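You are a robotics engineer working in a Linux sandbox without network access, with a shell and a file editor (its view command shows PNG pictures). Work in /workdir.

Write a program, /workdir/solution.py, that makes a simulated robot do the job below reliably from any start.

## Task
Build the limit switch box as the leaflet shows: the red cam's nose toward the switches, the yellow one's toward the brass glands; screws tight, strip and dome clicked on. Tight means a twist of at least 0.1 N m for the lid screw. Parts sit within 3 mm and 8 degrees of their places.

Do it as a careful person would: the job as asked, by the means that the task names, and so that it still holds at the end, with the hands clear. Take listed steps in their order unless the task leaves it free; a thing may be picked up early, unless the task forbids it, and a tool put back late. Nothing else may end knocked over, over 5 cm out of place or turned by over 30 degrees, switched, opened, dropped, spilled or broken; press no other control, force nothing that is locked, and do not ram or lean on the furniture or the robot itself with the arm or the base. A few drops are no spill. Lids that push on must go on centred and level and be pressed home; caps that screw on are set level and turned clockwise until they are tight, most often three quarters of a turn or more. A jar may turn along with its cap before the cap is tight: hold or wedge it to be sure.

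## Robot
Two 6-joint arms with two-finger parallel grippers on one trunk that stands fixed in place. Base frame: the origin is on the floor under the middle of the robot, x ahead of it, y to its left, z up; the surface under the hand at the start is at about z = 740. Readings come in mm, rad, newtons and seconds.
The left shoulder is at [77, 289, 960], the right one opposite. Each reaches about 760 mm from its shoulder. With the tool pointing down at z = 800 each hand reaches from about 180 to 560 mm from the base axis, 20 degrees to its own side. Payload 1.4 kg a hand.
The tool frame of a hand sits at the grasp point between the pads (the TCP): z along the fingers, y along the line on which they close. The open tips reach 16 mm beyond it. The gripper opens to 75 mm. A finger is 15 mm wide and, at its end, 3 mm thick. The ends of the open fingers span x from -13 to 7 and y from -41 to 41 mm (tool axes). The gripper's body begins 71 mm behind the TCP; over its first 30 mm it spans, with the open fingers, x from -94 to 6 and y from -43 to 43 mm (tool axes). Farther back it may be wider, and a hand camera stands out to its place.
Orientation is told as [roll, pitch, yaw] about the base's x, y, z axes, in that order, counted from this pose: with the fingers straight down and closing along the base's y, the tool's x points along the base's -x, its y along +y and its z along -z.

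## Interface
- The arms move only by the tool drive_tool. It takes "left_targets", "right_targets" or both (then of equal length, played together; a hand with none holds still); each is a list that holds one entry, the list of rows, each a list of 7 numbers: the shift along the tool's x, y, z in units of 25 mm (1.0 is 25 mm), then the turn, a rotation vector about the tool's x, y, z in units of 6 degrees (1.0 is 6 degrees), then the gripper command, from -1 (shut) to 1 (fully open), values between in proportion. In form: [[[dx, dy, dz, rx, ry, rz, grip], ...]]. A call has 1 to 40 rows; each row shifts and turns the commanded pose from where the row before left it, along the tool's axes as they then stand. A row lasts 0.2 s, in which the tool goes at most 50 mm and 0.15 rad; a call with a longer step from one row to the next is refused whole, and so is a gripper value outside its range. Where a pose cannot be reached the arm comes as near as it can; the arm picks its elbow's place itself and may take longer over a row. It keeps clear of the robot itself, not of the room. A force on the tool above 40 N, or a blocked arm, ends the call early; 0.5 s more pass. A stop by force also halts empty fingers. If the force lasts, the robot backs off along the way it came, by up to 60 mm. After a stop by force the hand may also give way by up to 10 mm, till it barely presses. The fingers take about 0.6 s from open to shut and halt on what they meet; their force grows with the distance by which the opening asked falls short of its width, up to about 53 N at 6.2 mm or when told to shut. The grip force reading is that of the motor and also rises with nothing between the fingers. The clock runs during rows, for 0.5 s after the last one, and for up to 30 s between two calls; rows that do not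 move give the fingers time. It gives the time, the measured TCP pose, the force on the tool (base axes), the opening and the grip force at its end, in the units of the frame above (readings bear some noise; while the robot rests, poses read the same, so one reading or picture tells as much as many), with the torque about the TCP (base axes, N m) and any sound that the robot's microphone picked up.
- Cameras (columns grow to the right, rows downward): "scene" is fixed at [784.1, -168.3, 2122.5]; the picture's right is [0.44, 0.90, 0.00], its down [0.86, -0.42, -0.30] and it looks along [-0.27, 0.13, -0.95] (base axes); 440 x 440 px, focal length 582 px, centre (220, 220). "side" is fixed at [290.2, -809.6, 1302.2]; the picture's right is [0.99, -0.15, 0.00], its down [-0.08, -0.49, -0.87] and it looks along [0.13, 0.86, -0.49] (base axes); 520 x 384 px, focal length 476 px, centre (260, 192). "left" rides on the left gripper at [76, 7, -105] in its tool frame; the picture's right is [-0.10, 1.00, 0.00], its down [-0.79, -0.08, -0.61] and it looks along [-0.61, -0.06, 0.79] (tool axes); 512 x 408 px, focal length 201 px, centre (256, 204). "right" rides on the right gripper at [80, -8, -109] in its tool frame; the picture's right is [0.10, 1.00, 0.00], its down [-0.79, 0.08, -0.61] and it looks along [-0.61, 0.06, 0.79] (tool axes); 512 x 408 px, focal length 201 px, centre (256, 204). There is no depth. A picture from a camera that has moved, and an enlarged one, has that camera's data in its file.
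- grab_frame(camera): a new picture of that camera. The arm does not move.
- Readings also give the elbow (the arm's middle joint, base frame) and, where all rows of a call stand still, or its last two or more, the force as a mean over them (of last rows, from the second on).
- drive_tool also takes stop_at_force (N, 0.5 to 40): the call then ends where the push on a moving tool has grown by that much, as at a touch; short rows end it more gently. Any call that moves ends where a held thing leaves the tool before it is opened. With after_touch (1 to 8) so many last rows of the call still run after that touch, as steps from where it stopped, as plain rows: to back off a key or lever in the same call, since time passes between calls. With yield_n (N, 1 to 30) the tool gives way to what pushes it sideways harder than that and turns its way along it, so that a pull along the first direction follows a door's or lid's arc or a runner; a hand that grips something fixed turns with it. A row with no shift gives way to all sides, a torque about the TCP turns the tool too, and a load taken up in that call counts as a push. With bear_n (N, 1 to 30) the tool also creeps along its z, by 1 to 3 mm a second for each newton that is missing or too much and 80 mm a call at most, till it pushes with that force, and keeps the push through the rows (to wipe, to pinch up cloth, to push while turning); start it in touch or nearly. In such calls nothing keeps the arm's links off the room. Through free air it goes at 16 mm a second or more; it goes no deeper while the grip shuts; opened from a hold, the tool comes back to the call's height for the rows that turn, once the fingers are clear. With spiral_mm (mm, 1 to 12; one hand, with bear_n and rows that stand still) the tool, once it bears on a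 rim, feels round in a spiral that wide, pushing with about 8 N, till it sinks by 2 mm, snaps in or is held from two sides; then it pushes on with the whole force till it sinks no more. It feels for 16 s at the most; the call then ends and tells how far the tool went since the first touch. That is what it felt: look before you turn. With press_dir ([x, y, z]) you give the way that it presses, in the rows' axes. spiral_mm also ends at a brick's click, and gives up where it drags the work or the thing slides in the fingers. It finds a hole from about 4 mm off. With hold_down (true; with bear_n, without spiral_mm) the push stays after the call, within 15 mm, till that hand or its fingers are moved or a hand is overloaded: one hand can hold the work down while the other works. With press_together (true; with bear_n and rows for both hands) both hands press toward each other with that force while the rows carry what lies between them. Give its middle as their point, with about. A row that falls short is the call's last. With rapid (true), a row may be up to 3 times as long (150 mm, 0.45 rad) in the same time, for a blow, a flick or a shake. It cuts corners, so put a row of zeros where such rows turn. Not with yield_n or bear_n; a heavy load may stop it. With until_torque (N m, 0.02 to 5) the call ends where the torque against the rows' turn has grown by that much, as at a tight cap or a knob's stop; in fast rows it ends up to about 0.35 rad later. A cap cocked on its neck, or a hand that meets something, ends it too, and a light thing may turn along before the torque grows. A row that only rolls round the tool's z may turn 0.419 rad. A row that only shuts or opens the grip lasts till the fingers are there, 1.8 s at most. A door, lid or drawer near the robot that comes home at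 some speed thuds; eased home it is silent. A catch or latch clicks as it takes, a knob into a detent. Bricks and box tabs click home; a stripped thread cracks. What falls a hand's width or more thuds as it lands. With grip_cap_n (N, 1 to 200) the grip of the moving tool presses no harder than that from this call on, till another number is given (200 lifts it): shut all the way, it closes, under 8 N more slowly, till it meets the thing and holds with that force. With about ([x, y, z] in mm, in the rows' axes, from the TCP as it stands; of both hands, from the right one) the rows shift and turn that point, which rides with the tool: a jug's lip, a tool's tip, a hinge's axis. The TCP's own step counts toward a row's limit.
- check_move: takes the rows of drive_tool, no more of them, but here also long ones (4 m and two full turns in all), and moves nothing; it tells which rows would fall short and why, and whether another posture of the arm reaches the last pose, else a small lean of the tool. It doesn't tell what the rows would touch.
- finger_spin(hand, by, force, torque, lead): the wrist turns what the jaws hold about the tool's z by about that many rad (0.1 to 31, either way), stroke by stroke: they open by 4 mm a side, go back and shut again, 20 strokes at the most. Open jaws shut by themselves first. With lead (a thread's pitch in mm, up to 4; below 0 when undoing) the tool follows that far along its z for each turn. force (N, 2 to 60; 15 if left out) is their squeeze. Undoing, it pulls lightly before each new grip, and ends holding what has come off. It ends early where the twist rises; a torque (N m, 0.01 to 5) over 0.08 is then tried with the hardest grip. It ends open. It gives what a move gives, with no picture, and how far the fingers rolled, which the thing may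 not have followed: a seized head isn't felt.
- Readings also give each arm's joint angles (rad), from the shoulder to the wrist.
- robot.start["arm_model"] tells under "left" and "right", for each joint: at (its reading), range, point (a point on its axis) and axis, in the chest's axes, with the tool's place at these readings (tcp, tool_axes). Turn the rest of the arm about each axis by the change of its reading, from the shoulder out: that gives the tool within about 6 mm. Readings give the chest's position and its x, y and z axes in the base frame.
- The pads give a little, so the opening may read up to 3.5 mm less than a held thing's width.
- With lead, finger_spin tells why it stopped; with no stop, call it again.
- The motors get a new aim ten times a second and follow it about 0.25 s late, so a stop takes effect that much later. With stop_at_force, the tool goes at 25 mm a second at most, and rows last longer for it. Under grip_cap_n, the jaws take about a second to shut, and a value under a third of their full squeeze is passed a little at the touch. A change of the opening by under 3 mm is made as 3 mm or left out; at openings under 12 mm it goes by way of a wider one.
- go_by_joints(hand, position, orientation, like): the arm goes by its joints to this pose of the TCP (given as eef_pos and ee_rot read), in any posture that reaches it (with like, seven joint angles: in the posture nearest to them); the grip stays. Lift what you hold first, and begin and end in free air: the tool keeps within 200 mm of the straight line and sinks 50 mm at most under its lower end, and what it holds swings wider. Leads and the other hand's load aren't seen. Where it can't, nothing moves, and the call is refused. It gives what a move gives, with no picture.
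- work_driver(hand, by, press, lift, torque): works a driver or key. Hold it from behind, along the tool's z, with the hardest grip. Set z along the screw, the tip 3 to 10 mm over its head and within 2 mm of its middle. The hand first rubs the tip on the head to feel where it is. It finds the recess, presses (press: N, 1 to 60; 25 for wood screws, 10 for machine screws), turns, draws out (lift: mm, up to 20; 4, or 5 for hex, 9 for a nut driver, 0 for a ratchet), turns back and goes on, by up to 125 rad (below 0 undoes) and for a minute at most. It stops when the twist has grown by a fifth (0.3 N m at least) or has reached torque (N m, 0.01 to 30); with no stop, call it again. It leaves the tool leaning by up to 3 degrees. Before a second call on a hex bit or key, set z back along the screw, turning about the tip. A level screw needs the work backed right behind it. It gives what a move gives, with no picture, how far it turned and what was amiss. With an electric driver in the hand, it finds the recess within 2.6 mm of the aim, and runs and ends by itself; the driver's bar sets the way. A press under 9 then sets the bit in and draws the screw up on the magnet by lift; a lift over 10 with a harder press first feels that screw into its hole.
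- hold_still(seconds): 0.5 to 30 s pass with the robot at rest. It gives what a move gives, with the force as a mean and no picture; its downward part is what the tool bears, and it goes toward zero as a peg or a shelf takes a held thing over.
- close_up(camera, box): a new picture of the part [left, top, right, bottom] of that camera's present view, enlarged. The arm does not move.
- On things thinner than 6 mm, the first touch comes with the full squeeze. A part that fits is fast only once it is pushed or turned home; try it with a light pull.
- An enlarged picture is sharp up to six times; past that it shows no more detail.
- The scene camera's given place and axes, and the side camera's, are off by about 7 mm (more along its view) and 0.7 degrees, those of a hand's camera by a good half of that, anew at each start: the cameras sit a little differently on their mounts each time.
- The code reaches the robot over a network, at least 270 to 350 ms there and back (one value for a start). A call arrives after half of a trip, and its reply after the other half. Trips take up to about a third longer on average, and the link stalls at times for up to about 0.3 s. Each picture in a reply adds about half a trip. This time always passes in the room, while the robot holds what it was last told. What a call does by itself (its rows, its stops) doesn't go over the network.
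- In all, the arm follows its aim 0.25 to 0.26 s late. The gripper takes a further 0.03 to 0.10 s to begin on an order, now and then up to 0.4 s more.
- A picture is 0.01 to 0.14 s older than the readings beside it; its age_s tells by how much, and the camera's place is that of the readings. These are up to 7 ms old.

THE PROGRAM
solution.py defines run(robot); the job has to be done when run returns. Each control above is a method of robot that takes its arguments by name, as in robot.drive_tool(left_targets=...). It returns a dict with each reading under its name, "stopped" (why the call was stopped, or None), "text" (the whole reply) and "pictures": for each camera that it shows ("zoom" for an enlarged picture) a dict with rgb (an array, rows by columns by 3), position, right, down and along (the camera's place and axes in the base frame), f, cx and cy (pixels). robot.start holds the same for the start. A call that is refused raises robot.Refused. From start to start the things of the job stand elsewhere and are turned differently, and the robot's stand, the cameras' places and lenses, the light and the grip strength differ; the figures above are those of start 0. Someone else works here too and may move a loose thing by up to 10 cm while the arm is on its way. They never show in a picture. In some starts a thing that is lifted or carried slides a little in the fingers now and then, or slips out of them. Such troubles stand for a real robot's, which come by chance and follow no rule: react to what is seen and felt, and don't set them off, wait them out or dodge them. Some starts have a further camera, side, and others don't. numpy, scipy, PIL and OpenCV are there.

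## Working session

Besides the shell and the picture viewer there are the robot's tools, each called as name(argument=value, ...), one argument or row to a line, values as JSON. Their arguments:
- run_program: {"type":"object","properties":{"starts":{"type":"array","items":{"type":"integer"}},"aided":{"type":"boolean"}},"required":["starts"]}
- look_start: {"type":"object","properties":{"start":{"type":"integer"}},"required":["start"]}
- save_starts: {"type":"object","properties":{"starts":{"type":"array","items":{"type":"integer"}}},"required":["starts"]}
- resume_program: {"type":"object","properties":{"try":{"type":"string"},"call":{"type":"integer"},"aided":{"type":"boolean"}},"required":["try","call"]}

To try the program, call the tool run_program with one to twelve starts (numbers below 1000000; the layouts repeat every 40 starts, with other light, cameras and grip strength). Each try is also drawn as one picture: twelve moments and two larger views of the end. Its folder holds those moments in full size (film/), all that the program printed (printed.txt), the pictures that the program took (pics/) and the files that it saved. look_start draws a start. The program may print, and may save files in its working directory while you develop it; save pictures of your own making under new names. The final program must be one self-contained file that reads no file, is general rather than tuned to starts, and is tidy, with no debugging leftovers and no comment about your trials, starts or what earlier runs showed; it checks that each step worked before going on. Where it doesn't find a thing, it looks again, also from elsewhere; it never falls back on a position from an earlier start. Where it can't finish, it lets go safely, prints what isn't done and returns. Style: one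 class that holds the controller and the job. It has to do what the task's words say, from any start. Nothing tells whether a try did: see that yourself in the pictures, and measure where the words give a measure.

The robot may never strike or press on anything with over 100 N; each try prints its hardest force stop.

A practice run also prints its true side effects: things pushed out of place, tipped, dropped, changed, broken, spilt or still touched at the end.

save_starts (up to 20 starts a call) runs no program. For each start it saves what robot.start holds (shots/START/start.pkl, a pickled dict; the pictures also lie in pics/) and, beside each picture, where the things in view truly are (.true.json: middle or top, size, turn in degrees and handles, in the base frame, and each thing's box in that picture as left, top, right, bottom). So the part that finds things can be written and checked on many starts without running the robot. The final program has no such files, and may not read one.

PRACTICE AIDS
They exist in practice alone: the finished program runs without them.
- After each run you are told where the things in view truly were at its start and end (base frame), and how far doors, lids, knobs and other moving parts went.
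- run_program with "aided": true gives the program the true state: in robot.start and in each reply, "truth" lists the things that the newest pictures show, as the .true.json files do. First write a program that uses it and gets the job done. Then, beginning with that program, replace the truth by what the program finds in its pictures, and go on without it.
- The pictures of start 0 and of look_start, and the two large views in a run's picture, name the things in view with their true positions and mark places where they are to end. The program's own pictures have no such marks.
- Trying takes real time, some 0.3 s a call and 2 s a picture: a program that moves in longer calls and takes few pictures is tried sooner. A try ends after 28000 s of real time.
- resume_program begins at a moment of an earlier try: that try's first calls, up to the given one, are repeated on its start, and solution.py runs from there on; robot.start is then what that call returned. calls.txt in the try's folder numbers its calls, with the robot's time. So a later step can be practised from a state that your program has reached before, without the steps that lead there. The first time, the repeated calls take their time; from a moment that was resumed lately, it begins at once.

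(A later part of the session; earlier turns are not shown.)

```bash
cd /workdir; ls -la . src dev runs | head -120
```

```text
.:
total 44
drwxr-xr-x  8 agent agent 4096 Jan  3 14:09 .
drwxr-xr-x 22 root  root  4096 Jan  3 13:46 ..
drwxr-xr-x  3 agent agent 4096 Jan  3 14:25 dev
-rw-r--r--  1 agent agent  797 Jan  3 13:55 mont.py
drwxr-xr-x  2 agent agent 4096 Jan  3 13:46 pics
drwxr-xr-x 15 agent agent 4096 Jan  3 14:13 runs
drwxr-xr-x 42 agent agent 4096 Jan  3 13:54 shots
-rw-r--r--  1 agent agent 1525 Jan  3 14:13 solution.py
drwxr-xr-x  2 agent agent 4096 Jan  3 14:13 src
drwxr-xr-x  3 agent agent 4096 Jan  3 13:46 start0

dev:
total 348
drwxr-xr-x 3 agent agent   4096 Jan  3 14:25 .
drwxr-xr-x 8 agent agent   4096 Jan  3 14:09 ..
drwxr-xr-x 2 agent agent   4096 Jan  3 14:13 __pycache__
-rw-r--r-- 1 agent agent   1257 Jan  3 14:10 base_P.pkl
-rw-r--r-- 1 agent agent   1264 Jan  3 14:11 base_P2.pkl
-rw-r--r-- 1 agent agent   1257 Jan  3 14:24 base_P3.pkl
-rw-r--r-- 1 agent agent   1416 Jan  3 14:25 base_P4.pkl
-rw-r--r-- 1 agent agent   2474 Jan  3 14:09 fit_base.py
-rw-r--r-- 1 agent agent   1537 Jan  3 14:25 fit_base2.py
-rw-r--r-- 1 agent agent 275990 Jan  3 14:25 kin.pkl
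-rw-r--r-- 1 agent agent    900 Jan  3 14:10 kin1.py
-rw-r--r-- 1 agent agent   1896 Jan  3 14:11 kin2.py
-rw-r--r-- 1 agent agent   1767 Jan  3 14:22 kin3.py
-rw-r--r-- 1 agent agent   1748 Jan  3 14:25 kin4.py
-rw-r--r-- 1 agent agent   7104 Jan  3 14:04 lib.py
-rw-r--r-- 1 agent agent   1643 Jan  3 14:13 lib2.py
-rw-r--r-- 1 agent agent   4242 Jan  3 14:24 pm.py
-rw-r--r-- 1 agent agent   1006 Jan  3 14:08 viz.py

runs:
total 60
drwxr-xr-x 15 agent agent 4096 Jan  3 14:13 .
drwxr-xr-x  8 agent agent 4096 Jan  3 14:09 ..
drwxr-xr-x  4 agent agent 4096 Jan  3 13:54 003_start0
drwxr-xr-x  4 agent agent 4096 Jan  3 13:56 004_start1
drwxr-xr-x  4 agent agent 4096 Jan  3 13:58 005_start0
drwxr-xr-x  4 agent agent 4096 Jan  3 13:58 005_start1
drwxr-xr-x  4 agent agent 4096 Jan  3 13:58 005_start11
drwxr-xr-x  4 agent agent 4096 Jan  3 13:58 005_start9
drwxr-xr-x  4 agent agent 4096 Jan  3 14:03 006_start35
drwxr-xr-x  4 agent agent 4096 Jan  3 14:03 006_start7
drwxr-xr-x  4 agent agent 4096 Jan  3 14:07 007_start10
drwxr-xr-x  4 agent agent 4096 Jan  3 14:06 007_start30
drwxr-xr-x  4 agent agent 4096 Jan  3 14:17 008_start22
drwxr-xr-x  4 agent agent 4096 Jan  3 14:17 008_start29
drwxr-xr-x  4 agent agent 4096 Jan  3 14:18 008_start5

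src:
total 32
drwxr-xr-x 2 agent agent  4096 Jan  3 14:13 .
drwxr-xr-x 8 agent agent  4096 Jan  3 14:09 ..
-rw-r--r-- 1 agent agent 13041 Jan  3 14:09 a_geometry.py
-rw-r--r-- 1 agent agent  4353 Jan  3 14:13 b_arm.py
```

```bash
cd /workdir; cat src/a_geometry.py; cat src/b_arm.py
```

```text
import numpy as np
import cv2

UP = np.array([0.0, 0.0, 1.0])
DOWN = np.diag([-1.0, 1.0, -1.0])       # tool axes with the fingers straight down


# ---------------------------------------------------------------- poses

def rot(vector):
    return cv2.Rodrigues(np.asarray(vector, float))[0]


def rot_x(degrees):
    return rot([np.radians(degrees), 0, 0])


def rot_y(degrees):
    return rot([0, np.radians(degrees), 0])


def rot_z(degrees):
    return rot([0, 0, np.radians(degrees)])


def rotvec(R):
    """Rotation vector of a rotation matrix."""
    w = np.array([R[2, 1] - R[1, 2], R[0, 2] - R[2, 0], R[1, 0] - R[0, 1]]) / 2
    sine, cosine = np.linalg.norm(w), (np.trace(R[:3, :3]) - 1) / 2
    if cosine < -0.99:
        return cv2.Rodrigues(np.ascontiguousarray(R[:3, :3]))[0].ravel()
    return w * (np.arctan2(sine, cosine) / sine if sine > 1e-9 else 1.0)


def pose(R=None, at=(0, 0, 0)):
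    X = np.eye(4)
    if R is not None:
        X[:3, :3] = R
    X[:3, 3] = at
    return X


def inverse(X):
    return pose(X[:3, :3].T, -X[:3, :3].T @ X[:3, 3])


def apply(X, points):
    return np.asarray(points, float) @ X[:3, :3].T + X[:3, 3]


def shifted(X, by):
    return pose(X[:3, :3], X[:3, 3] + by)


def nudged(X, step):
    """X shifted by step[:3] and turned about its own origin by step[3:], in the outer axes."""
    return pose(rot(step[3:]) @ X[:3, :3], X[:3, 3] + step[:3])


def gap(X, Y):
    """The step that nudges X into Y."""
    return np.r_[Y[:3, 3] - X[:3, 3], rotvec(Y[:3, :3] @ X[:3, :3].T)]


def unit(v):
    v = np.asarray(v, float)
    return v / np.maximum(np.linalg.norm(v, axis=-1, keepdims=True), 1e-12)


def cross(a, b):
    return np.stack([a[..., 1] * b[..., 2] - a[..., 2] * b[..., 1],
                     a[..., 2] * b[..., 0] - a[..., 0] * b[..., 2],
                     a[..., 0] * b[..., 1] - a[..., 1] * b[..., 0]], -1)


def angle(a, b):
    """Angle between two directions, in degrees."""
    return float(np.degrees(np.arccos(np.clip(unit(a) @ unit(b), -1, 1))))


def swing(a, b):
    """The shortest rotation that takes direction a to direction b."""
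    axis = cross(unit(a), unit(b))
    if np.linalg.norm(axis) < 1e-9:
        axis = cross(unit(a), unit([0.3, 0.5, 0.7]))
    return rot(unit(axis) * np.radians(angle(a, b)))


def heading(X):
    return float(np.degrees(np.arctan2(X[1, 0], X[0, 0])))


# ---------------------------------------------------------------- shapes

def ring(radius, x=0.0, y=0.0, n=24):
    a = np.arange(n) * 2 * np.pi / n
    return np.c_[x + radius * np.cos(a), y + radius * np.sin(a)]


def rect(half_x, half_y, x=0.0, y=0.0, corner=0.0, n=5):
    signs = [(1, 1), (-1, 1), (-1, -1), (1, -1)]
    if corner == 0:
        return np.array(signs) * [half_x, half_y] + [x, y]
    points = []
    for k, (sx, sy) in enumerate(signs):
        a = (k + np.linspace(0, 1, n)) * np.pi / 2
        points.append(np.c_[x + sx * (half_x - corner) + corner * np.cos(a),
                            y + sy * (half_y - corner) + corner * np.sin(a)])
    return np.vstack(points)


def loft(*levels, at=None, weight=1.0, solid=True):
    """A body through (outline, height) levels: its faces and its edges.

    An edge is a row of its two ends, the normals of its two faces, and a weight.
    """
    V = np.array([np.c_[outline, np.full(len(outline), z)] for outline, z in levels])
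    top = np.tile(UP, (1, V.shape[1], 1))
    W = np.roll(V, -1, 1)
    N = unit(cross(W[1:] - V[:-1], V[1:] - W[:-1]))
    faces = [np.stack([V[:-1], W[:-1], W[1:], V[1:]], 2).reshape(-1, 4, 3)]
    for outline in (V[0, ::-1], V[-1]):
        middle = np.broadcast_to(outline.mean(0), outline.shape)
        fan = np.stack([middle, outline, np.roll(outline, -1, 0), np.roll(outline, -2, 0)], 1)
        faces.append(fan[::2] if len(outline) > 4 else outline[None])
    around = np.stack([V, W, np.vstack([-top, N]), np.vstack([N, top])], 2).reshape(-1, 4, 3)
    upward = np.stack([V[:-1], V[1:], np.roll(N, 1, 1), N], 2).reshape(-1, 4, 3)
    body = np.vstack(faces)[:None if solid else 0], np.vstack([around, upward])
    return placed(body + (np.full(len(body[1]), weight),), at)


def prism(outline, low, high, **options):
    return loft((outline, low), (outline, high), **options)


def turned(*profile, x=0.0, y=0.0, n=32, **options):
    """A body of revolution through (radius, height) pairs."""
    return loft(*[(ring(radius, x, y, n), z) for radius, z in profile], **options)


def mark(outline, z, at=None, weight=1.0, closed=True):
    """An outline drawn on a face that looks along z: a hole's mouth, a stripe, a label."""
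    V = np.c_[outline, np.full(len(outline), z)]
    normal = np.broadcast_to(UP, V.shape)
    edges = np.stack([V, np.roll(V, -1, 0), normal, 0 * normal], 1)[:None if closed else -1]
    return placed((np.zeros((0, 4, 3)), edges, np.full(len(edges), weight)), at)


def placed(body, at):
    if at is None:
        return body
    faces, edges, weights = body
    edges = edges @ at[:3, :3].T
    edges[:, :2] += at[:3, 3]
    return apply(at, faces), edges, weights


def shape(bodies, spacing, layout=None):
    """Joins bodies and spreads points along their edges, about spacing apart."""
    faces, edges, weights = (np.concatenate(column) for column in zip(*bodies))
    if layout is None:
        length = np.linalg.norm(edges[:, 1] - edges[:, 0], axis=1) * (weights > 0)
        ends = np.cumsum(length)
        along = np.arange(spacing / 2, ends[-1], spacing)
        index = np.searchsorted(ends, along)
        layout = index, np.clip(1 - (ends[index] - along) / length[index], 0.02, 0.98)[:, None]
    index, t = layout
    a, b, n1, n2 = edges[index].transpose(1, 0, 2)
    return dict(faces=faces, point=a + t * (b - a), tangent=unit(b - a), n1=n1, n2=n2,
                sharp=(n1 * n2).sum(1) < 0.8, weight=weights[index], layout=layout,
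                corners=np.unique(faces.reshape(-1, 3).round(1), axis=0))


# ---------------------------------------------------------------- pictures

def make_view(picture, camera):
    """A picture with its camera's pose; blockers are faces known to stand in the way."""
    image = np.log(picture['rgb'].astype(np.float32) + 12)
    return dict(rgb=picture['rgb'], image=image, blurred={}, camera=camera, f=picture['f'],
                centre=np.array([picture['cx'], picture['cy']]) - 0.5, blockers=np.zeros((0, 4, 3)))


def project(view, points):
    local = apply(inverse(view['camera']), points)
    return local[..., :2] / np.maximum(local[..., 2:], 1.0) * view['f'] + view['centre']


def rays(view, pixels):
    flat = (np.asarray(pixels, float) - view['centre']) / view['f']
    return np.concatenate([flat, np.ones_like(flat[..., :1])], -1) @ view['camera'][:3, :3].T


def on_level(view, pixels, z):
    """Where the rays through these pixels meet the level z."""
    eye, along = view['camera'][:3, 3], rays(view, pixels)
    return eye + along * ((z - eye[2]) / np.minimum(along[..., 2], -1e-3))[..., None]


def in_frame(view, pixels, margin=0):
    height, width = view['rgb'].shape[:2]
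    return ((pixels >= margin) & (pixels <= [width - 1 - margin, height - 1 - margin])).all(-1)


def hidden(points, faces, eye):
    """Which points have one of the faces between them and the eye."""
    F = faces - eye
    normal = unit(cross(F[:, 2] - F[:, 0], F[:, 3] - F[:, 1]))
    offset = (normal * F[:, 0]).sum(1)
    front = offset < -1e-6
    F, normal, offset = F[front], normal[front], offset[front]
    P = (points - eye).astype(np.float32)
    inside = P @ normal.T.astype(np.float32) < (offset - 0.12).astype(np.float32)
    for k in range(4):
        inside &= P @ cross(F[:, k], F[:, (k + 1) % 4]).T.astype(np.float32) <= 0
    return inside.any(1)


def visible_edges(model, X, view, limit=700):
    """Indices of the model's edge points that the view shows, with the model at X."""
    eye = apply(inverse(X), view['camera'][:3, 3])
    toward = unit(eye - model['point'])
    one, two = (toward * model['n1']).sum(1), (toward * model['n2']).sum(1)
    outline = (one > 0) != (two > 0)
    index = np.flatnonzero((outline | model['sharp']) & (np.maximum(one, two) > np.where(model['sharp'], 0.08, 0)))
    index = index[in_frame(view, project(view, apply(X, model['point'][index])), 3)]
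    index = index[::len(index) // (2 * limit) + 1]
    faces = np.vstack([model['faces'], apply(inverse(X), view['blockers'])])
    return index[~hidden(model['point'][index], faces, eye)]


def find_steps(view, pixels, normals, reach, keep=4):
    """The strongest steps in colour across each pixel, within reach: their offsets and strengths."""
    pitch = max(1, int(round(reach / 9)))
    if pitch not in view['blurred']:
        view['blurred'][pitch] = cv2.GaussianBlur(view['image'], (0, 0), 0.55 * pitch)
    count = int(np.ceil(reach / pitch)) + 2
    line = pixels[:, None] + np.arange(-count, count + 1)[:, None] * pitch * normals[:, None]
    side = normals[:, None, ::-1] * [-1.5, 1.5] * pitch
    profile = sum(cv2.remap(view['blurred'][pitch], (line + k * side).astype(np.float32), None,
                            cv2.INTER_LINEAR, borderMode=cv2.BORDER_REPLICATE) for k in (-1, 0, 1)) / 3
    change = profile[:, 2:] - profile[:, :-2]
    grey = change.mean(2, keepdims=True)
    slope = np.sqrt(grey[..., 0] ** 2 + 1.5 * ((change - grey) ** 2).sum(2))
    before, here, after = slope[:, :-2], slope[:, 1:-1], slope[:, 2:]
    peak = np.where((here > before) & (here >= after), here, 0)
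    where = np.arange(2 - count, count - 1) + 0.5 * (before - after) / np.minimum(before - 2 * here + after, -1e-6)
    best = np.argsort(-peak, 1)[:, :keep]
    peak, where = np.take_along_axis(peak, best, 1), np.take_along_axis(where, best, 1)
    return np.where(peak > 0, where, 0) * pitch, peak ** 2 / (peak ** 2 + 0.07 ** 2)


def match_edges(model, X, view, reach, limit=700):
    """Pairs the model's visible edge points with steps in the picture up to reach mm away."""
    index = visible_edges(model, X, view, limit)
    if len(index) < 4:
        return None
    points = apply(X, model['point'][index])
    pixels = project(view, points)
    along = project(view, points + model['tangent'][index] @ X[:3, :3].T * 0.1) - pixels
    normals = unit(along)[:, ::-1] * [-1, 1]
    scale = view['f'] / np.median(apply(inverse(view['camera']), points)[:, 2])
    offsets, strength = find_steps(view, pixels, normals, max(reach * scale, 3))
    return dict(view=view, index=index, normals=normals, scale=scale, strength=strength,
                weight=model['weight'][index], steps=(pixels * normals).sum(1)[:, None] + offsets)


def edge_errors(match, points, width):
    """Per edge point: its error in mm, how far to trust it, and the error's slope along a shift."""
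    view, normals = match['view'], match['normals']
    local = apply(inverse(view['camera']), points)
    flat = local[:, :2] / local[:, 2:]
    errors = (match['steps'] - ((flat * view['f'] + view['centre']) * normals).sum(1)[:, None]) / match['scale']
    width = max(width, 0.7 / match['scale'])
    likely = match['strength'] * np.exp(-0.5 * (errors / width) ** 2)
    total = likely.sum(1) + 1e-9
    slope = np.c_[normals, -(normals * flat).sum(1)] * (view['f'] / match['scale'] / local[:, 2:])
    return ((likely * errors).sum(1) / total, total / (total + 0.15) * match['weight'] / width ** 2,
            slope @ view['camera'][:3, :3].T, likely.max(1))


def fit_pose(model, X, views, reach, fine=0.2, prior=None, limit=700):
    """Moves the model from X till its edges lie on those in the views.

    prior is a pose and a 6 x 6 firmness that holds the fit near it. Returns the pose, the share
    of the edges that found a match, and the firmness of the result.
    """
    width, score, H = reach / 2, 0.0, np.zeros((6, 6))
    damping = np.diag([1, 1, 1] + 3 * [np.var(model['point'], 0).sum()])
    while True:
        matches = [m for m in (match_edges(model, X, v, 2.5 * width, limit) for v in views) if m]
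        if not matches:
            return X, 0.0, np.zeros((6, 6))
        for shrink in (1.0, 0.85, 0.7, 0.6) if width > fine else (1.0,) * 4:
            H, g, found, count = np.zeros((6, 6)), np.zeros(6), 0.0, 0.0
            for match in matches:
                points = apply(X, model['point'][match['index']])
                error, trust, slope, quality = edge_errors(match, points, max(width * shrink, fine))
                J = np.c_[slope, cross(points - X[:3, 3], slope)]
                trust = trust * min(1.0, 60 / len(trust))
                H += (J.T * trust) @ J
                g += (J.T * trust) @ error
                found += quality @ match['weight']
                count += match['weight'].sum()
            firm = H + damping * 0.02 / width ** 2
            if prior is not None:
                firm, g = firm + prior[1], g + prior[1] @ gap(X, prior[0])
            X, score = nudged(X, np.linalg.solve(firm, g)), found / count
        if width <= fine:
            return X, score, H
        width = max(width * 0.5, fine)


# ---------------------------------------------------------------- the arm
# Joints are counted alike for both arms: swing, shoulder, elbow, wrist pitch, wrist lean, roll.

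def arm_geometry(model, chest):
    """Link lengths and joint limits out of the robot's arm model."""
    real = [0, 1, 3, 4, 5, 6]
    at, limits, point, axis = (np.array(model[key], float)[real] for key in ('at', 'range', 'point', 'axis'))
    outward = cross(axis[1], UP)
    wrist = point[4] + axis[4] * ((point[5] - point[4]) @ axis[4])
    forearm = point[3] - point[2]
    side = -np.sign(axis[0, 2])
    sign, zero = np.array([-side, 1, 1, 1, side, side]), np.array([0, 0, 0, 0, np.pi / 2, 0])
    return dict(sign=sign, zero=zero, limits=np.sort((limits - zero[:, None]) * sign[:, None], 1),
                root=np.r_[point[0, :2], point[1, 2]] + chest, offset=(point[1] - point[0]) @ outward,
                upper=np.linalg.norm(point[2] - point[1]), fore=np.linalg.norm(forearm),
                bend=at[1] + at[2] - np.arctan2(forearm @ outward, forearm[2]),
                drop=np.linalg.norm(wrist - point[3]), wrist=np.array(model['tool_axes']) @ (wrist - model['tcp']))


def axis_turns(axis, angles):
    """Rotations about one coordinate axis, for an array of angles."""
    R = np.zeros(np.shape(angles) + (3, 3))
    i, j = (axis + 1) % 3, (axis + 2) % 3
    R[..., axis, axis] = 1
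    R[..., i, i] = R[..., j, j] = np.cos(angles)
    R[..., j, i] = np.sin(angles)
    R[..., i, j] = -R[..., j, i]
    return R


def poses(R, at):
    X = np.zeros(R.shape[:-2] + (4, 4))
    X[..., :3, :3], X[..., :3, 3], X[..., 3, 3] = R, at, 1
    return X


def forward(arm, q):
    """Tool poses and the places of shoulder, elbow, wrist pitch and wrist, for joint angles q."""
    q = np.asarray(q, float)
    pitch = q[..., 1] + q[..., 2] + q[..., 3]
    slant = np.stack([0 * pitch + np.pi / 2, q[..., 1], q[..., 1] + q[..., 2] - arm['bend'], pitch], -1)
    length = np.array([arm['offset'], arm['upper'], arm['fore'], arm['drop']])
    out, up = np.cumsum(length * np.sin(slant), -1), np.cumsum(length * np.cos(slant), -1)
    chain = arm['root'] + np.stack([out * np.cos(q[..., :1]), out * np.sin(q[..., :1]), up], -1)
    R = (axis_turns(2, q[..., 0]) @ axis_turns(1, pitch - np.pi) @ axis_turns(0, q[..., 4])
         @ axis_turns(2, q[..., 5]) @ DOWN)
    return poses(R, chain[..., 3, :] - R @ arm['wrist']), chain


def backward(arm, X):
    """Joint angles for tool poses X, and the room (rad) left to the nearest limit: below 0 out of reach."""
    wrist = X[..., :3, 3] + X[..., :3, :3] @ arm['wrist'] - arm['root']
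    turn = np.arctan2(wrist[..., 1], wrist[..., 0])
    M = axis_turns(2, -turn) @ X[..., :3, :3] @ DOWN
    lean, roll = -np.arcsin(np.clip(M[..., 1, 2], -1, 1)), np.arctan2(M[..., 1, 0], M[..., 1, 1])
    pitch = np.arctan2(M[..., 0, 2], M[..., 2, 2]) + np.pi
    out = np.hypot(wrist[..., 0], wrist[..., 1]) - arm['offset'] - arm['drop'] * np.sin(pitch)
    up = wrist[..., 2] - arm['drop'] * np.cos(pitch)
    a, b = arm['upper'], arm['fore']
    cosine = (out ** 2 + up ** 2 - a ** 2 - b ** 2) / (2 * a * b)
    fold = np.arccos(np.clip(cosine, -1, 1))
    shoulder = np.arctan2(out, up) - np.arctan2(b * np.sin(fold), a + b * np.cos(fold))
    elbow = fold + arm['bend']
    q = np.stack([turn, shoulder, elbow, pitch - shoulder - elbow, lean, roll], -1)
    room = np.minimum(q - arm['limits'][:, 0], arm['limits'][:, 1] - q).min(-1)
    return q, np.minimum(room, np.where(cosine < 1, 0.5 * (fold - 0.3), 0.85 - cosine))


def weight_moments(arm, q):
    """How hard the arm's own weight turns each joint, in rough units."""
    X, chain = forward(arm, q)
    hand = X[..., :3, 3] + X[..., :3, :3] @ [-35.0, 0, -110]
    side = axis_turns(2, q[..., 0])[..., :, 1]
    lean = (axis_turns(2, q[..., 0]) @ axis_turns(1, q[..., 1:4].sum(-1) - np.pi))[..., :, 0]

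    def moment(axis, joint, *masses):
        return sum(m * (axis * cross(p - chain[..., joint, :], -UP)).sum(-1) for m, p in masses) / 100

    elbow, wrist = chain[..., 1, :], chain[..., 2, :]
    return np.stack([0 * q[..., 0], moment(side, 0, (1, hand), (0.6, wrist), (0.9, elbow)),
                     moment(side, 1, (1, hand), (0.6, wrist)), moment(side, 2, (1, hand)),
                     moment(lean, 3, (1, hand)), moment(-X[..., :3, 2], 3, (1, hand))], -1)
```

```bash
cd /workdir; cat dev/lib.py dev/lib2.py; cat solution.py
```

```text
import numpy as np, cv2, pickle
from scipy.spatial.transform import Rotation as Rot
def rv(v): return cv2.Rodrigues(np.asarray(v,float))[0]
def vr(R): return Rot.from_matrix(R).as_rotvec()
def T(R=None,p=(0,0,0)):
    M=np.eye(4)
    if R is not None: M[:3,:3]=R
    M[:3,3]=p
    return M
def inv(M): return T(M[:3,:3].T,-M[:3,:3].T@M[:3,3])
def tf(M,P): return np.asarray(P,float)@M[:3,:3].T+M[:3,3]
def Rz(a): return rv([0,0,a])
def Ry(a): return rv([0,a,0])
def Rx(a): return rv([a,0,0])
DOWN=np.diag([-1.,1,-1])
def pose_of(r,h): return T(Rot.from_euler('xyz',r[h+'_ee_rot']).as_matrix()@DOWN, r[h+'_eef_pos'])
def cam_of(p): return T(np.array([p['right'],p['down'],p['along']]).T,p['position'])
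J6=[0,1,3,4,5,6]
class Arm:
    def __init__(s,start,h):
        m=start['arm_model'][h]; c=np.array(start['chest position'])
        s.q0=np.array(m['at'])[J6]; s.lim=np.array(m['range'])[J6]
        s.p=np.array(m['point'])[J6]+c; s.a=np.array(m['axis'])[J6]; s.a/=np.linalg.norm(s.a,axis=1)[:,None]
        R=np.array(m['tool_axes']).T
        s.T0=T(Rot.from_matrix(R).as_matrix(),np.array(m['tcp'])+c)
    def fk(s,q,jac=False):
        M=np.eye(4); A=[];P=[]
        for i in range(6):
            A.append(M[:3,:3]@s.a[i]);P.append(tf(M,s.p[i]))
            R=rv(s.a[i]*(q[i]-s.q0[i])); M=M@T(R,s.p[i]-R@s.p[i])
        M=M@s.T0
        if not jac: return M
        A=np.array(A);P=np.array(P)
        return M,np.vstack([np.cross(A,M[:3,3]-P).T,A.T]),A,P
    def ik(s,G,q=None):
        q=np.array(s.q0 if q is None else q,float); W=np.array([1,1,1,200,200,200.])
        for it in range(60):
            M,J,_,_=s.fk(q,True)
            e=np.r_[G[:3,3]-M[:3,3],vr(G[:3,:3]@M[:3,:3].T)]*W
            if np.linalg.norm(e)<0.01: return q,True
            J=J*W[:,None]
            d=np.linalg.solve(J.T@J+25*np.eye(6),J.T@e)
            q=np.clip(q+d*min(1,0.4/np.abs(d).max()),s.lim[:,0]+.02,s.lim[:,1]-.02)
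        return q,False
class Dev:
    def __init__(s,robot):
        s.r=robot; s.last=robot.start; s.arm={h:Arm(robot.start,h) for h in('left','right')}
        s.grip={'left':1,'right':1}; s.shots=[]; s.log=open('log.txt','w')
        s.mount={h:inv(pose_of(robot.start,h))@cam_of(robot.start['pictures'][h]) for h in s.arm} if 'left' in robot.start['pictures'] else None
        s.truth=robot.start.get('truth')
    def say(s,*a): print(*a,file=s.log,flush=True)
    def q(s,h): return np.array(s.last[h+'_joint angles'])[J6]
    def pose(s,h): return pose_of(s.last,h)
    def play(s,h,poses,**k):
        rows=[];C=s.pose(h)
        for P in poses:
            D=inv(C)@P; C=P
            rows.append(list(D[:3,3]/25)+list(np.degrees(vr(D[:3,:3]))/6)+[s.grip[h]])
        for i in range(0,len(rows),40):
            s.last=s.r.drive_tool(**{h+'_targets':[rows[i:i+40]]},**k)
            if s.last['stopped']: s.say('STOP',s.last['stopped']); break
        return s.last
    def line(s,h,G,step=30,**k):
        C=s.pose(h); w=vr(G[:3,:3]@C[:3,:3].T); d=G[:3,3]-C[:3,3]
        n=int(max(np.linalg.norm(d)/step,np.linalg.norm(w)/0.13))+1
        return s.play(h,[T(rv(w*t)@C[:3,:3],C[:3,3]+d*t) for t in np.arange(1,n+1)/n],**k)
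    def joints(s,h,q):
        a=s.arm[h]; q0=s.q(h); n=1
        while True:
            P=[a.fk(q0+(q-q0)*t) for t in np.arange(n+1)/n]
            D=[inv(x)@y for x,y in zip(P,P[1:])]
            if max(np.linalg.norm(d[:3,3]) for d in D)<35 and max(np.linalg.norm(vr(d[:3,:3])) for d in D)<0.125: break
            n+=1
        E=s.pose(h)@inv(P[0])
        return s.play(h,[E@p for p in P[1:]])
    def goto(s,h,G):
        q,ok=s.arm[h].ik(G,s.q(h))
        if not ok: q,ok=s.arm[h].ik(G)
        if not ok: s.say('no ik',G[:3,3]); return False
        s.joints(h,q)
        s.line(h,G)
        return True
    def setgrip(s,h,w,**k):
        s.grip[h]=w/37.5-1
        s.last=s.r.drive_tool(**{h+'_targets':[[[0,0,0,0,0,0,s.grip[h]]]*2]},**k)
    def keep(s,r,key,cam,tag):
        p=dict(r['pictures'][key]); p['cam']=cam; p['tag']=tag
        p['read']={k:v for k,v in s.last.items() if k not in('pictures','text','truth','arm_model')}
        p['truth']=r.get('truth'); s.shots.append(p); return p
    def full(s,cam,tag=''):
        p=s.keep(s.r.grab_frame(camera=cam),cam,cam,tag); return p
    def zoom(s,cam,X,rad,tag=''):
        if cam in s.arm: C=s.pose(cam)@s.mount[cam]; p=s.r.start['pictures'][cam]
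        else: p=s.r.start['pictures'][cam]; C=cam_of(p)
        x=tf(inv(C),X); u=x[:2]/x[2]*p['f']+[p['cx'],p['cy']]
        H,W=p['rgb'].shape[:2]
        hh=min(max(rad*p['f']/x[2],H/12),H/2); hw=hh*W/H
        u=np.clip(u,[hw,hh],[W-hw,H-hh])
        r=s.r.close_up(camera=cam,box=[int(u[0]-hw),int(u[1]-hh),int(u[0]+hw),int(u[1]+hh)])
        return s.keep(r,'zoom',cam,tag)
    def save(s,name='shots.pkl'): pickle.dump((s.shots,{k:v for k,v in s.r.start.items() if k!='pictures'}),open(name,'wb'))
def down(p,yaw=0,pitch=0,roll=0): return T(Rz(np.radians(yaw))@Ry(np.radians(pitch))@Rx(np.radians(roll))@DOWN,p)
def hand_pts(G):
    P=np.array([[x,y,z] for x,y,z in [(0,-42,16),(0,42,16),(0,0,16),(-13,-42,16),(-13,42,16),(-50,-60,-50),(-50,60,-50),(0,-65,-55),(0,65,-55),(-94,-43,-71),(-94,43,-71),(6,-43,-71),(6,43,-71),(-94,0,-71),(-44,0,-71),(76,0,-105),(95,0,-110),(40,0,-115),(-44,0,-130),(-44,0,-180),(-44,0,-240),(-90,0,-240)]],float)
    return tf(G,P)
def clear(G,th):
    P=hand_pts(G)
    if P[:,2].min()<775: return False
    for name,rad,top in (('electric cross screwdriver',75,1000),('switch box base',125,875),('switch box lid',120,830)):
        for t in th.get(name,[]):
            c=np.array(t['centre'][:2])
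            if ((np.linalg.norm(P[:,:2]-c,axis=1)<rad)&(P[:,2]<top)).any(): return False
    return not ((P[:,0]>600)&(P[:,2]<760+(P[:,0]-600)*1.8)&(abs(P[:,1])<380)).any()
def orbit(d,h,X,rad,tag,th,want,dist=(120,170),rng=np.random.default_rng(0)):
    for az,el in want:
        best=None
        for k in range(250):
            a=np.radians(az+rng.normal()*10); e=np.radians(min(89,el+rng.normal()*4))
            v=np.array([np.cos(a)*np.cos(e),np.sin(a)*np.cos(e),np.sin(e)])
            G=down([0,0,0],rng.uniform(-170,170),rng.uniform(-45,45),rng.uniform(-35,35)); C=G@d.mount[h]
            ray=C[:3,:3].T@-v
            if ray[2]<0.3 or abs(ray[0]/ray[2])>0.7 or not -0.8<ray[1]/ray[2]<-0.32: continue
            G[:3,3]=X+v*rng.uniform(*dist)-C[:3,3]
            if not clear(G,th): continue
            q,ok=d.arm[h].ik(G)
            if not ok: continue
            q0=d.q(h)
            for lift in (0,80,140):
                ways=[q0]
                if lift:
                    for A in (d.pose(h),G):
                        U=A.copy(); U[2,3]=max(U[2,3],800+lift); qq,o=d.arm[h].ik(U,q if A is G else q0); ways.append(qq)
                ways.append(q)
                if all(clear(d.arm[h].fk(a+(b-a)*t),th) for a,b in zip(ways,ways[1:]) for t in np.linspace(0.1,1,10)): best=ways[1:]; break
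            if best: break
        if not best: d.say('none',tag,az,el); continue
        for q in best: d.joints(h,q)
        p=d.zoom(h,X,rad*3+25,tag+'_wide'); d.zoom(h,X,rad,tag)
import sys; sys.path[:0]=['/workdir/dev','/workdir']
import pickle, numpy as np, cv2
exec(open('/workdir/src/a_geometry.py').read()); exec(open('/workdir/src/b_arm.py').read())
import lib
from lib import Dev, down, clear
def orbit2(d,h,X,rad,tag,th,want,dist=(120,170),wide=True,rng=np.random.default_rng(0),extra=None):
    A=arm_geometry(d.r.start['arm_model'][h],np.array(d.r.start['chest position']))
    toq=lambda j: j*A['sign']+A['zero']
    for az,el in want:
        best=None
        for k in range(600):
            a=np.radians(az+rng.normal()*10); e=np.radians(min(89,el+rng.normal()*4))
            v=np.array([np.cos(a)*np.cos(e),np.sin(a)*np.cos(e),np.sin(e)])
            ray=unit([rng.uniform(-.3,.3),rng.uniform(-.6,-.33),1])
            C=pose(rot(v*rng.uniform(-3.14,3.14))@swing(ray,-v),X+v*rng.uniform(*dist))
            G=C@inverse(d.mount[h]); j,room=backward(A,G)
            if room<0.08 or not clear(G,th): continue
            j0=(d.q(h)-A['zero'])*A['sign']
            for lift in (0,860,920,980):
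                ways=[j0]
                if lift:
                    for Y in (d.pose(h),G):
                        U=Y.copy(); U[2,3]=max(U[2,3],lift); jj,o=backward(A,U)
                        if o>.03: ways.append(jj)
                ways.append(j)
                if all(clear(forward(A,a+(b-a)*t)[0],th) for a,b in zip(ways,ways[1:]) for t in np.linspace(0.1,1,10)): best=ways[1:]; break
            if best: break
        if not best: d.say('none',tag,az,el); continue
        for j in best: d.joints(h,toq(j))
        if wide:
            p=d.zoom(h,X,rad*2+25,tag+'_wide')
        d.zoom(h,X,rad,tag)
import sys; sys.path.insert(0,'/workdir/dev')
from lib2 import *
def run(robot):
    d=Dev(robot)
    th={}
    for t in robot.start['truth']: th.setdefault(t['name'],[]).append(t)
    park={'left':down([200,450,980],60),'right':down([200,-450,980],-60)}
    W=[(180,88),(180,50),(90,50),(0,55),(270,50),(135,28),(225,28)]
    for h,o in (('left','right'),('right','left')):
        d.goto(o,park[o])
        for w in (0,30,75):
            d.setgrip(h,w); d.zoom(h,d.pose(h)[:3,3],50,'finger')
        B=np.array(th['switch box base'][0]['centre'],float); B[2]=790
        orbit2(d,h,B,100,'base',th,[(180,88),(180,45),(90,45),(270,45),(135,30),(225,30),(180,25),(0,70),(150,65),(210,65),(100,75),(260,75)],(170,260),False)
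        orbit2(d,h,B+rot_z(th['switch box base'][0]['yaw'])@[35,0,-10],45,'pocket',th,[(180,88),(180,55),(90,55),(270,55)],(150,190),False)
        orbit2(d,h,B+rot_z(th['switch box base'][0]['yaw'])@[-20,0,20],50,'pins',th,[(180,70),(150,40),(210,40)],(150,190),False)
        for name,rad in (('micro switch',30),('switch spacer',28),('red cam',30),('yellow cam',30),('terminal strip',40),('lid screw',24),('beacon drum',38),('clear dome',45),('switch box lid',110)):
            if name not in th: continue
            X=np.array(min(th[name],key=lambda t:t['centre'][2])['centre'],float)
            if (X[1]>0)!=(h=='left'): continue
            orbit2(d,h,X,rad,name,th,W,(130,180) if rad<50 else (200,260),False)
        d.goto(h,down([d.pose(h)[0,3]*.5+150,d.pose(h)[1,3],960]))
    d.save()
```

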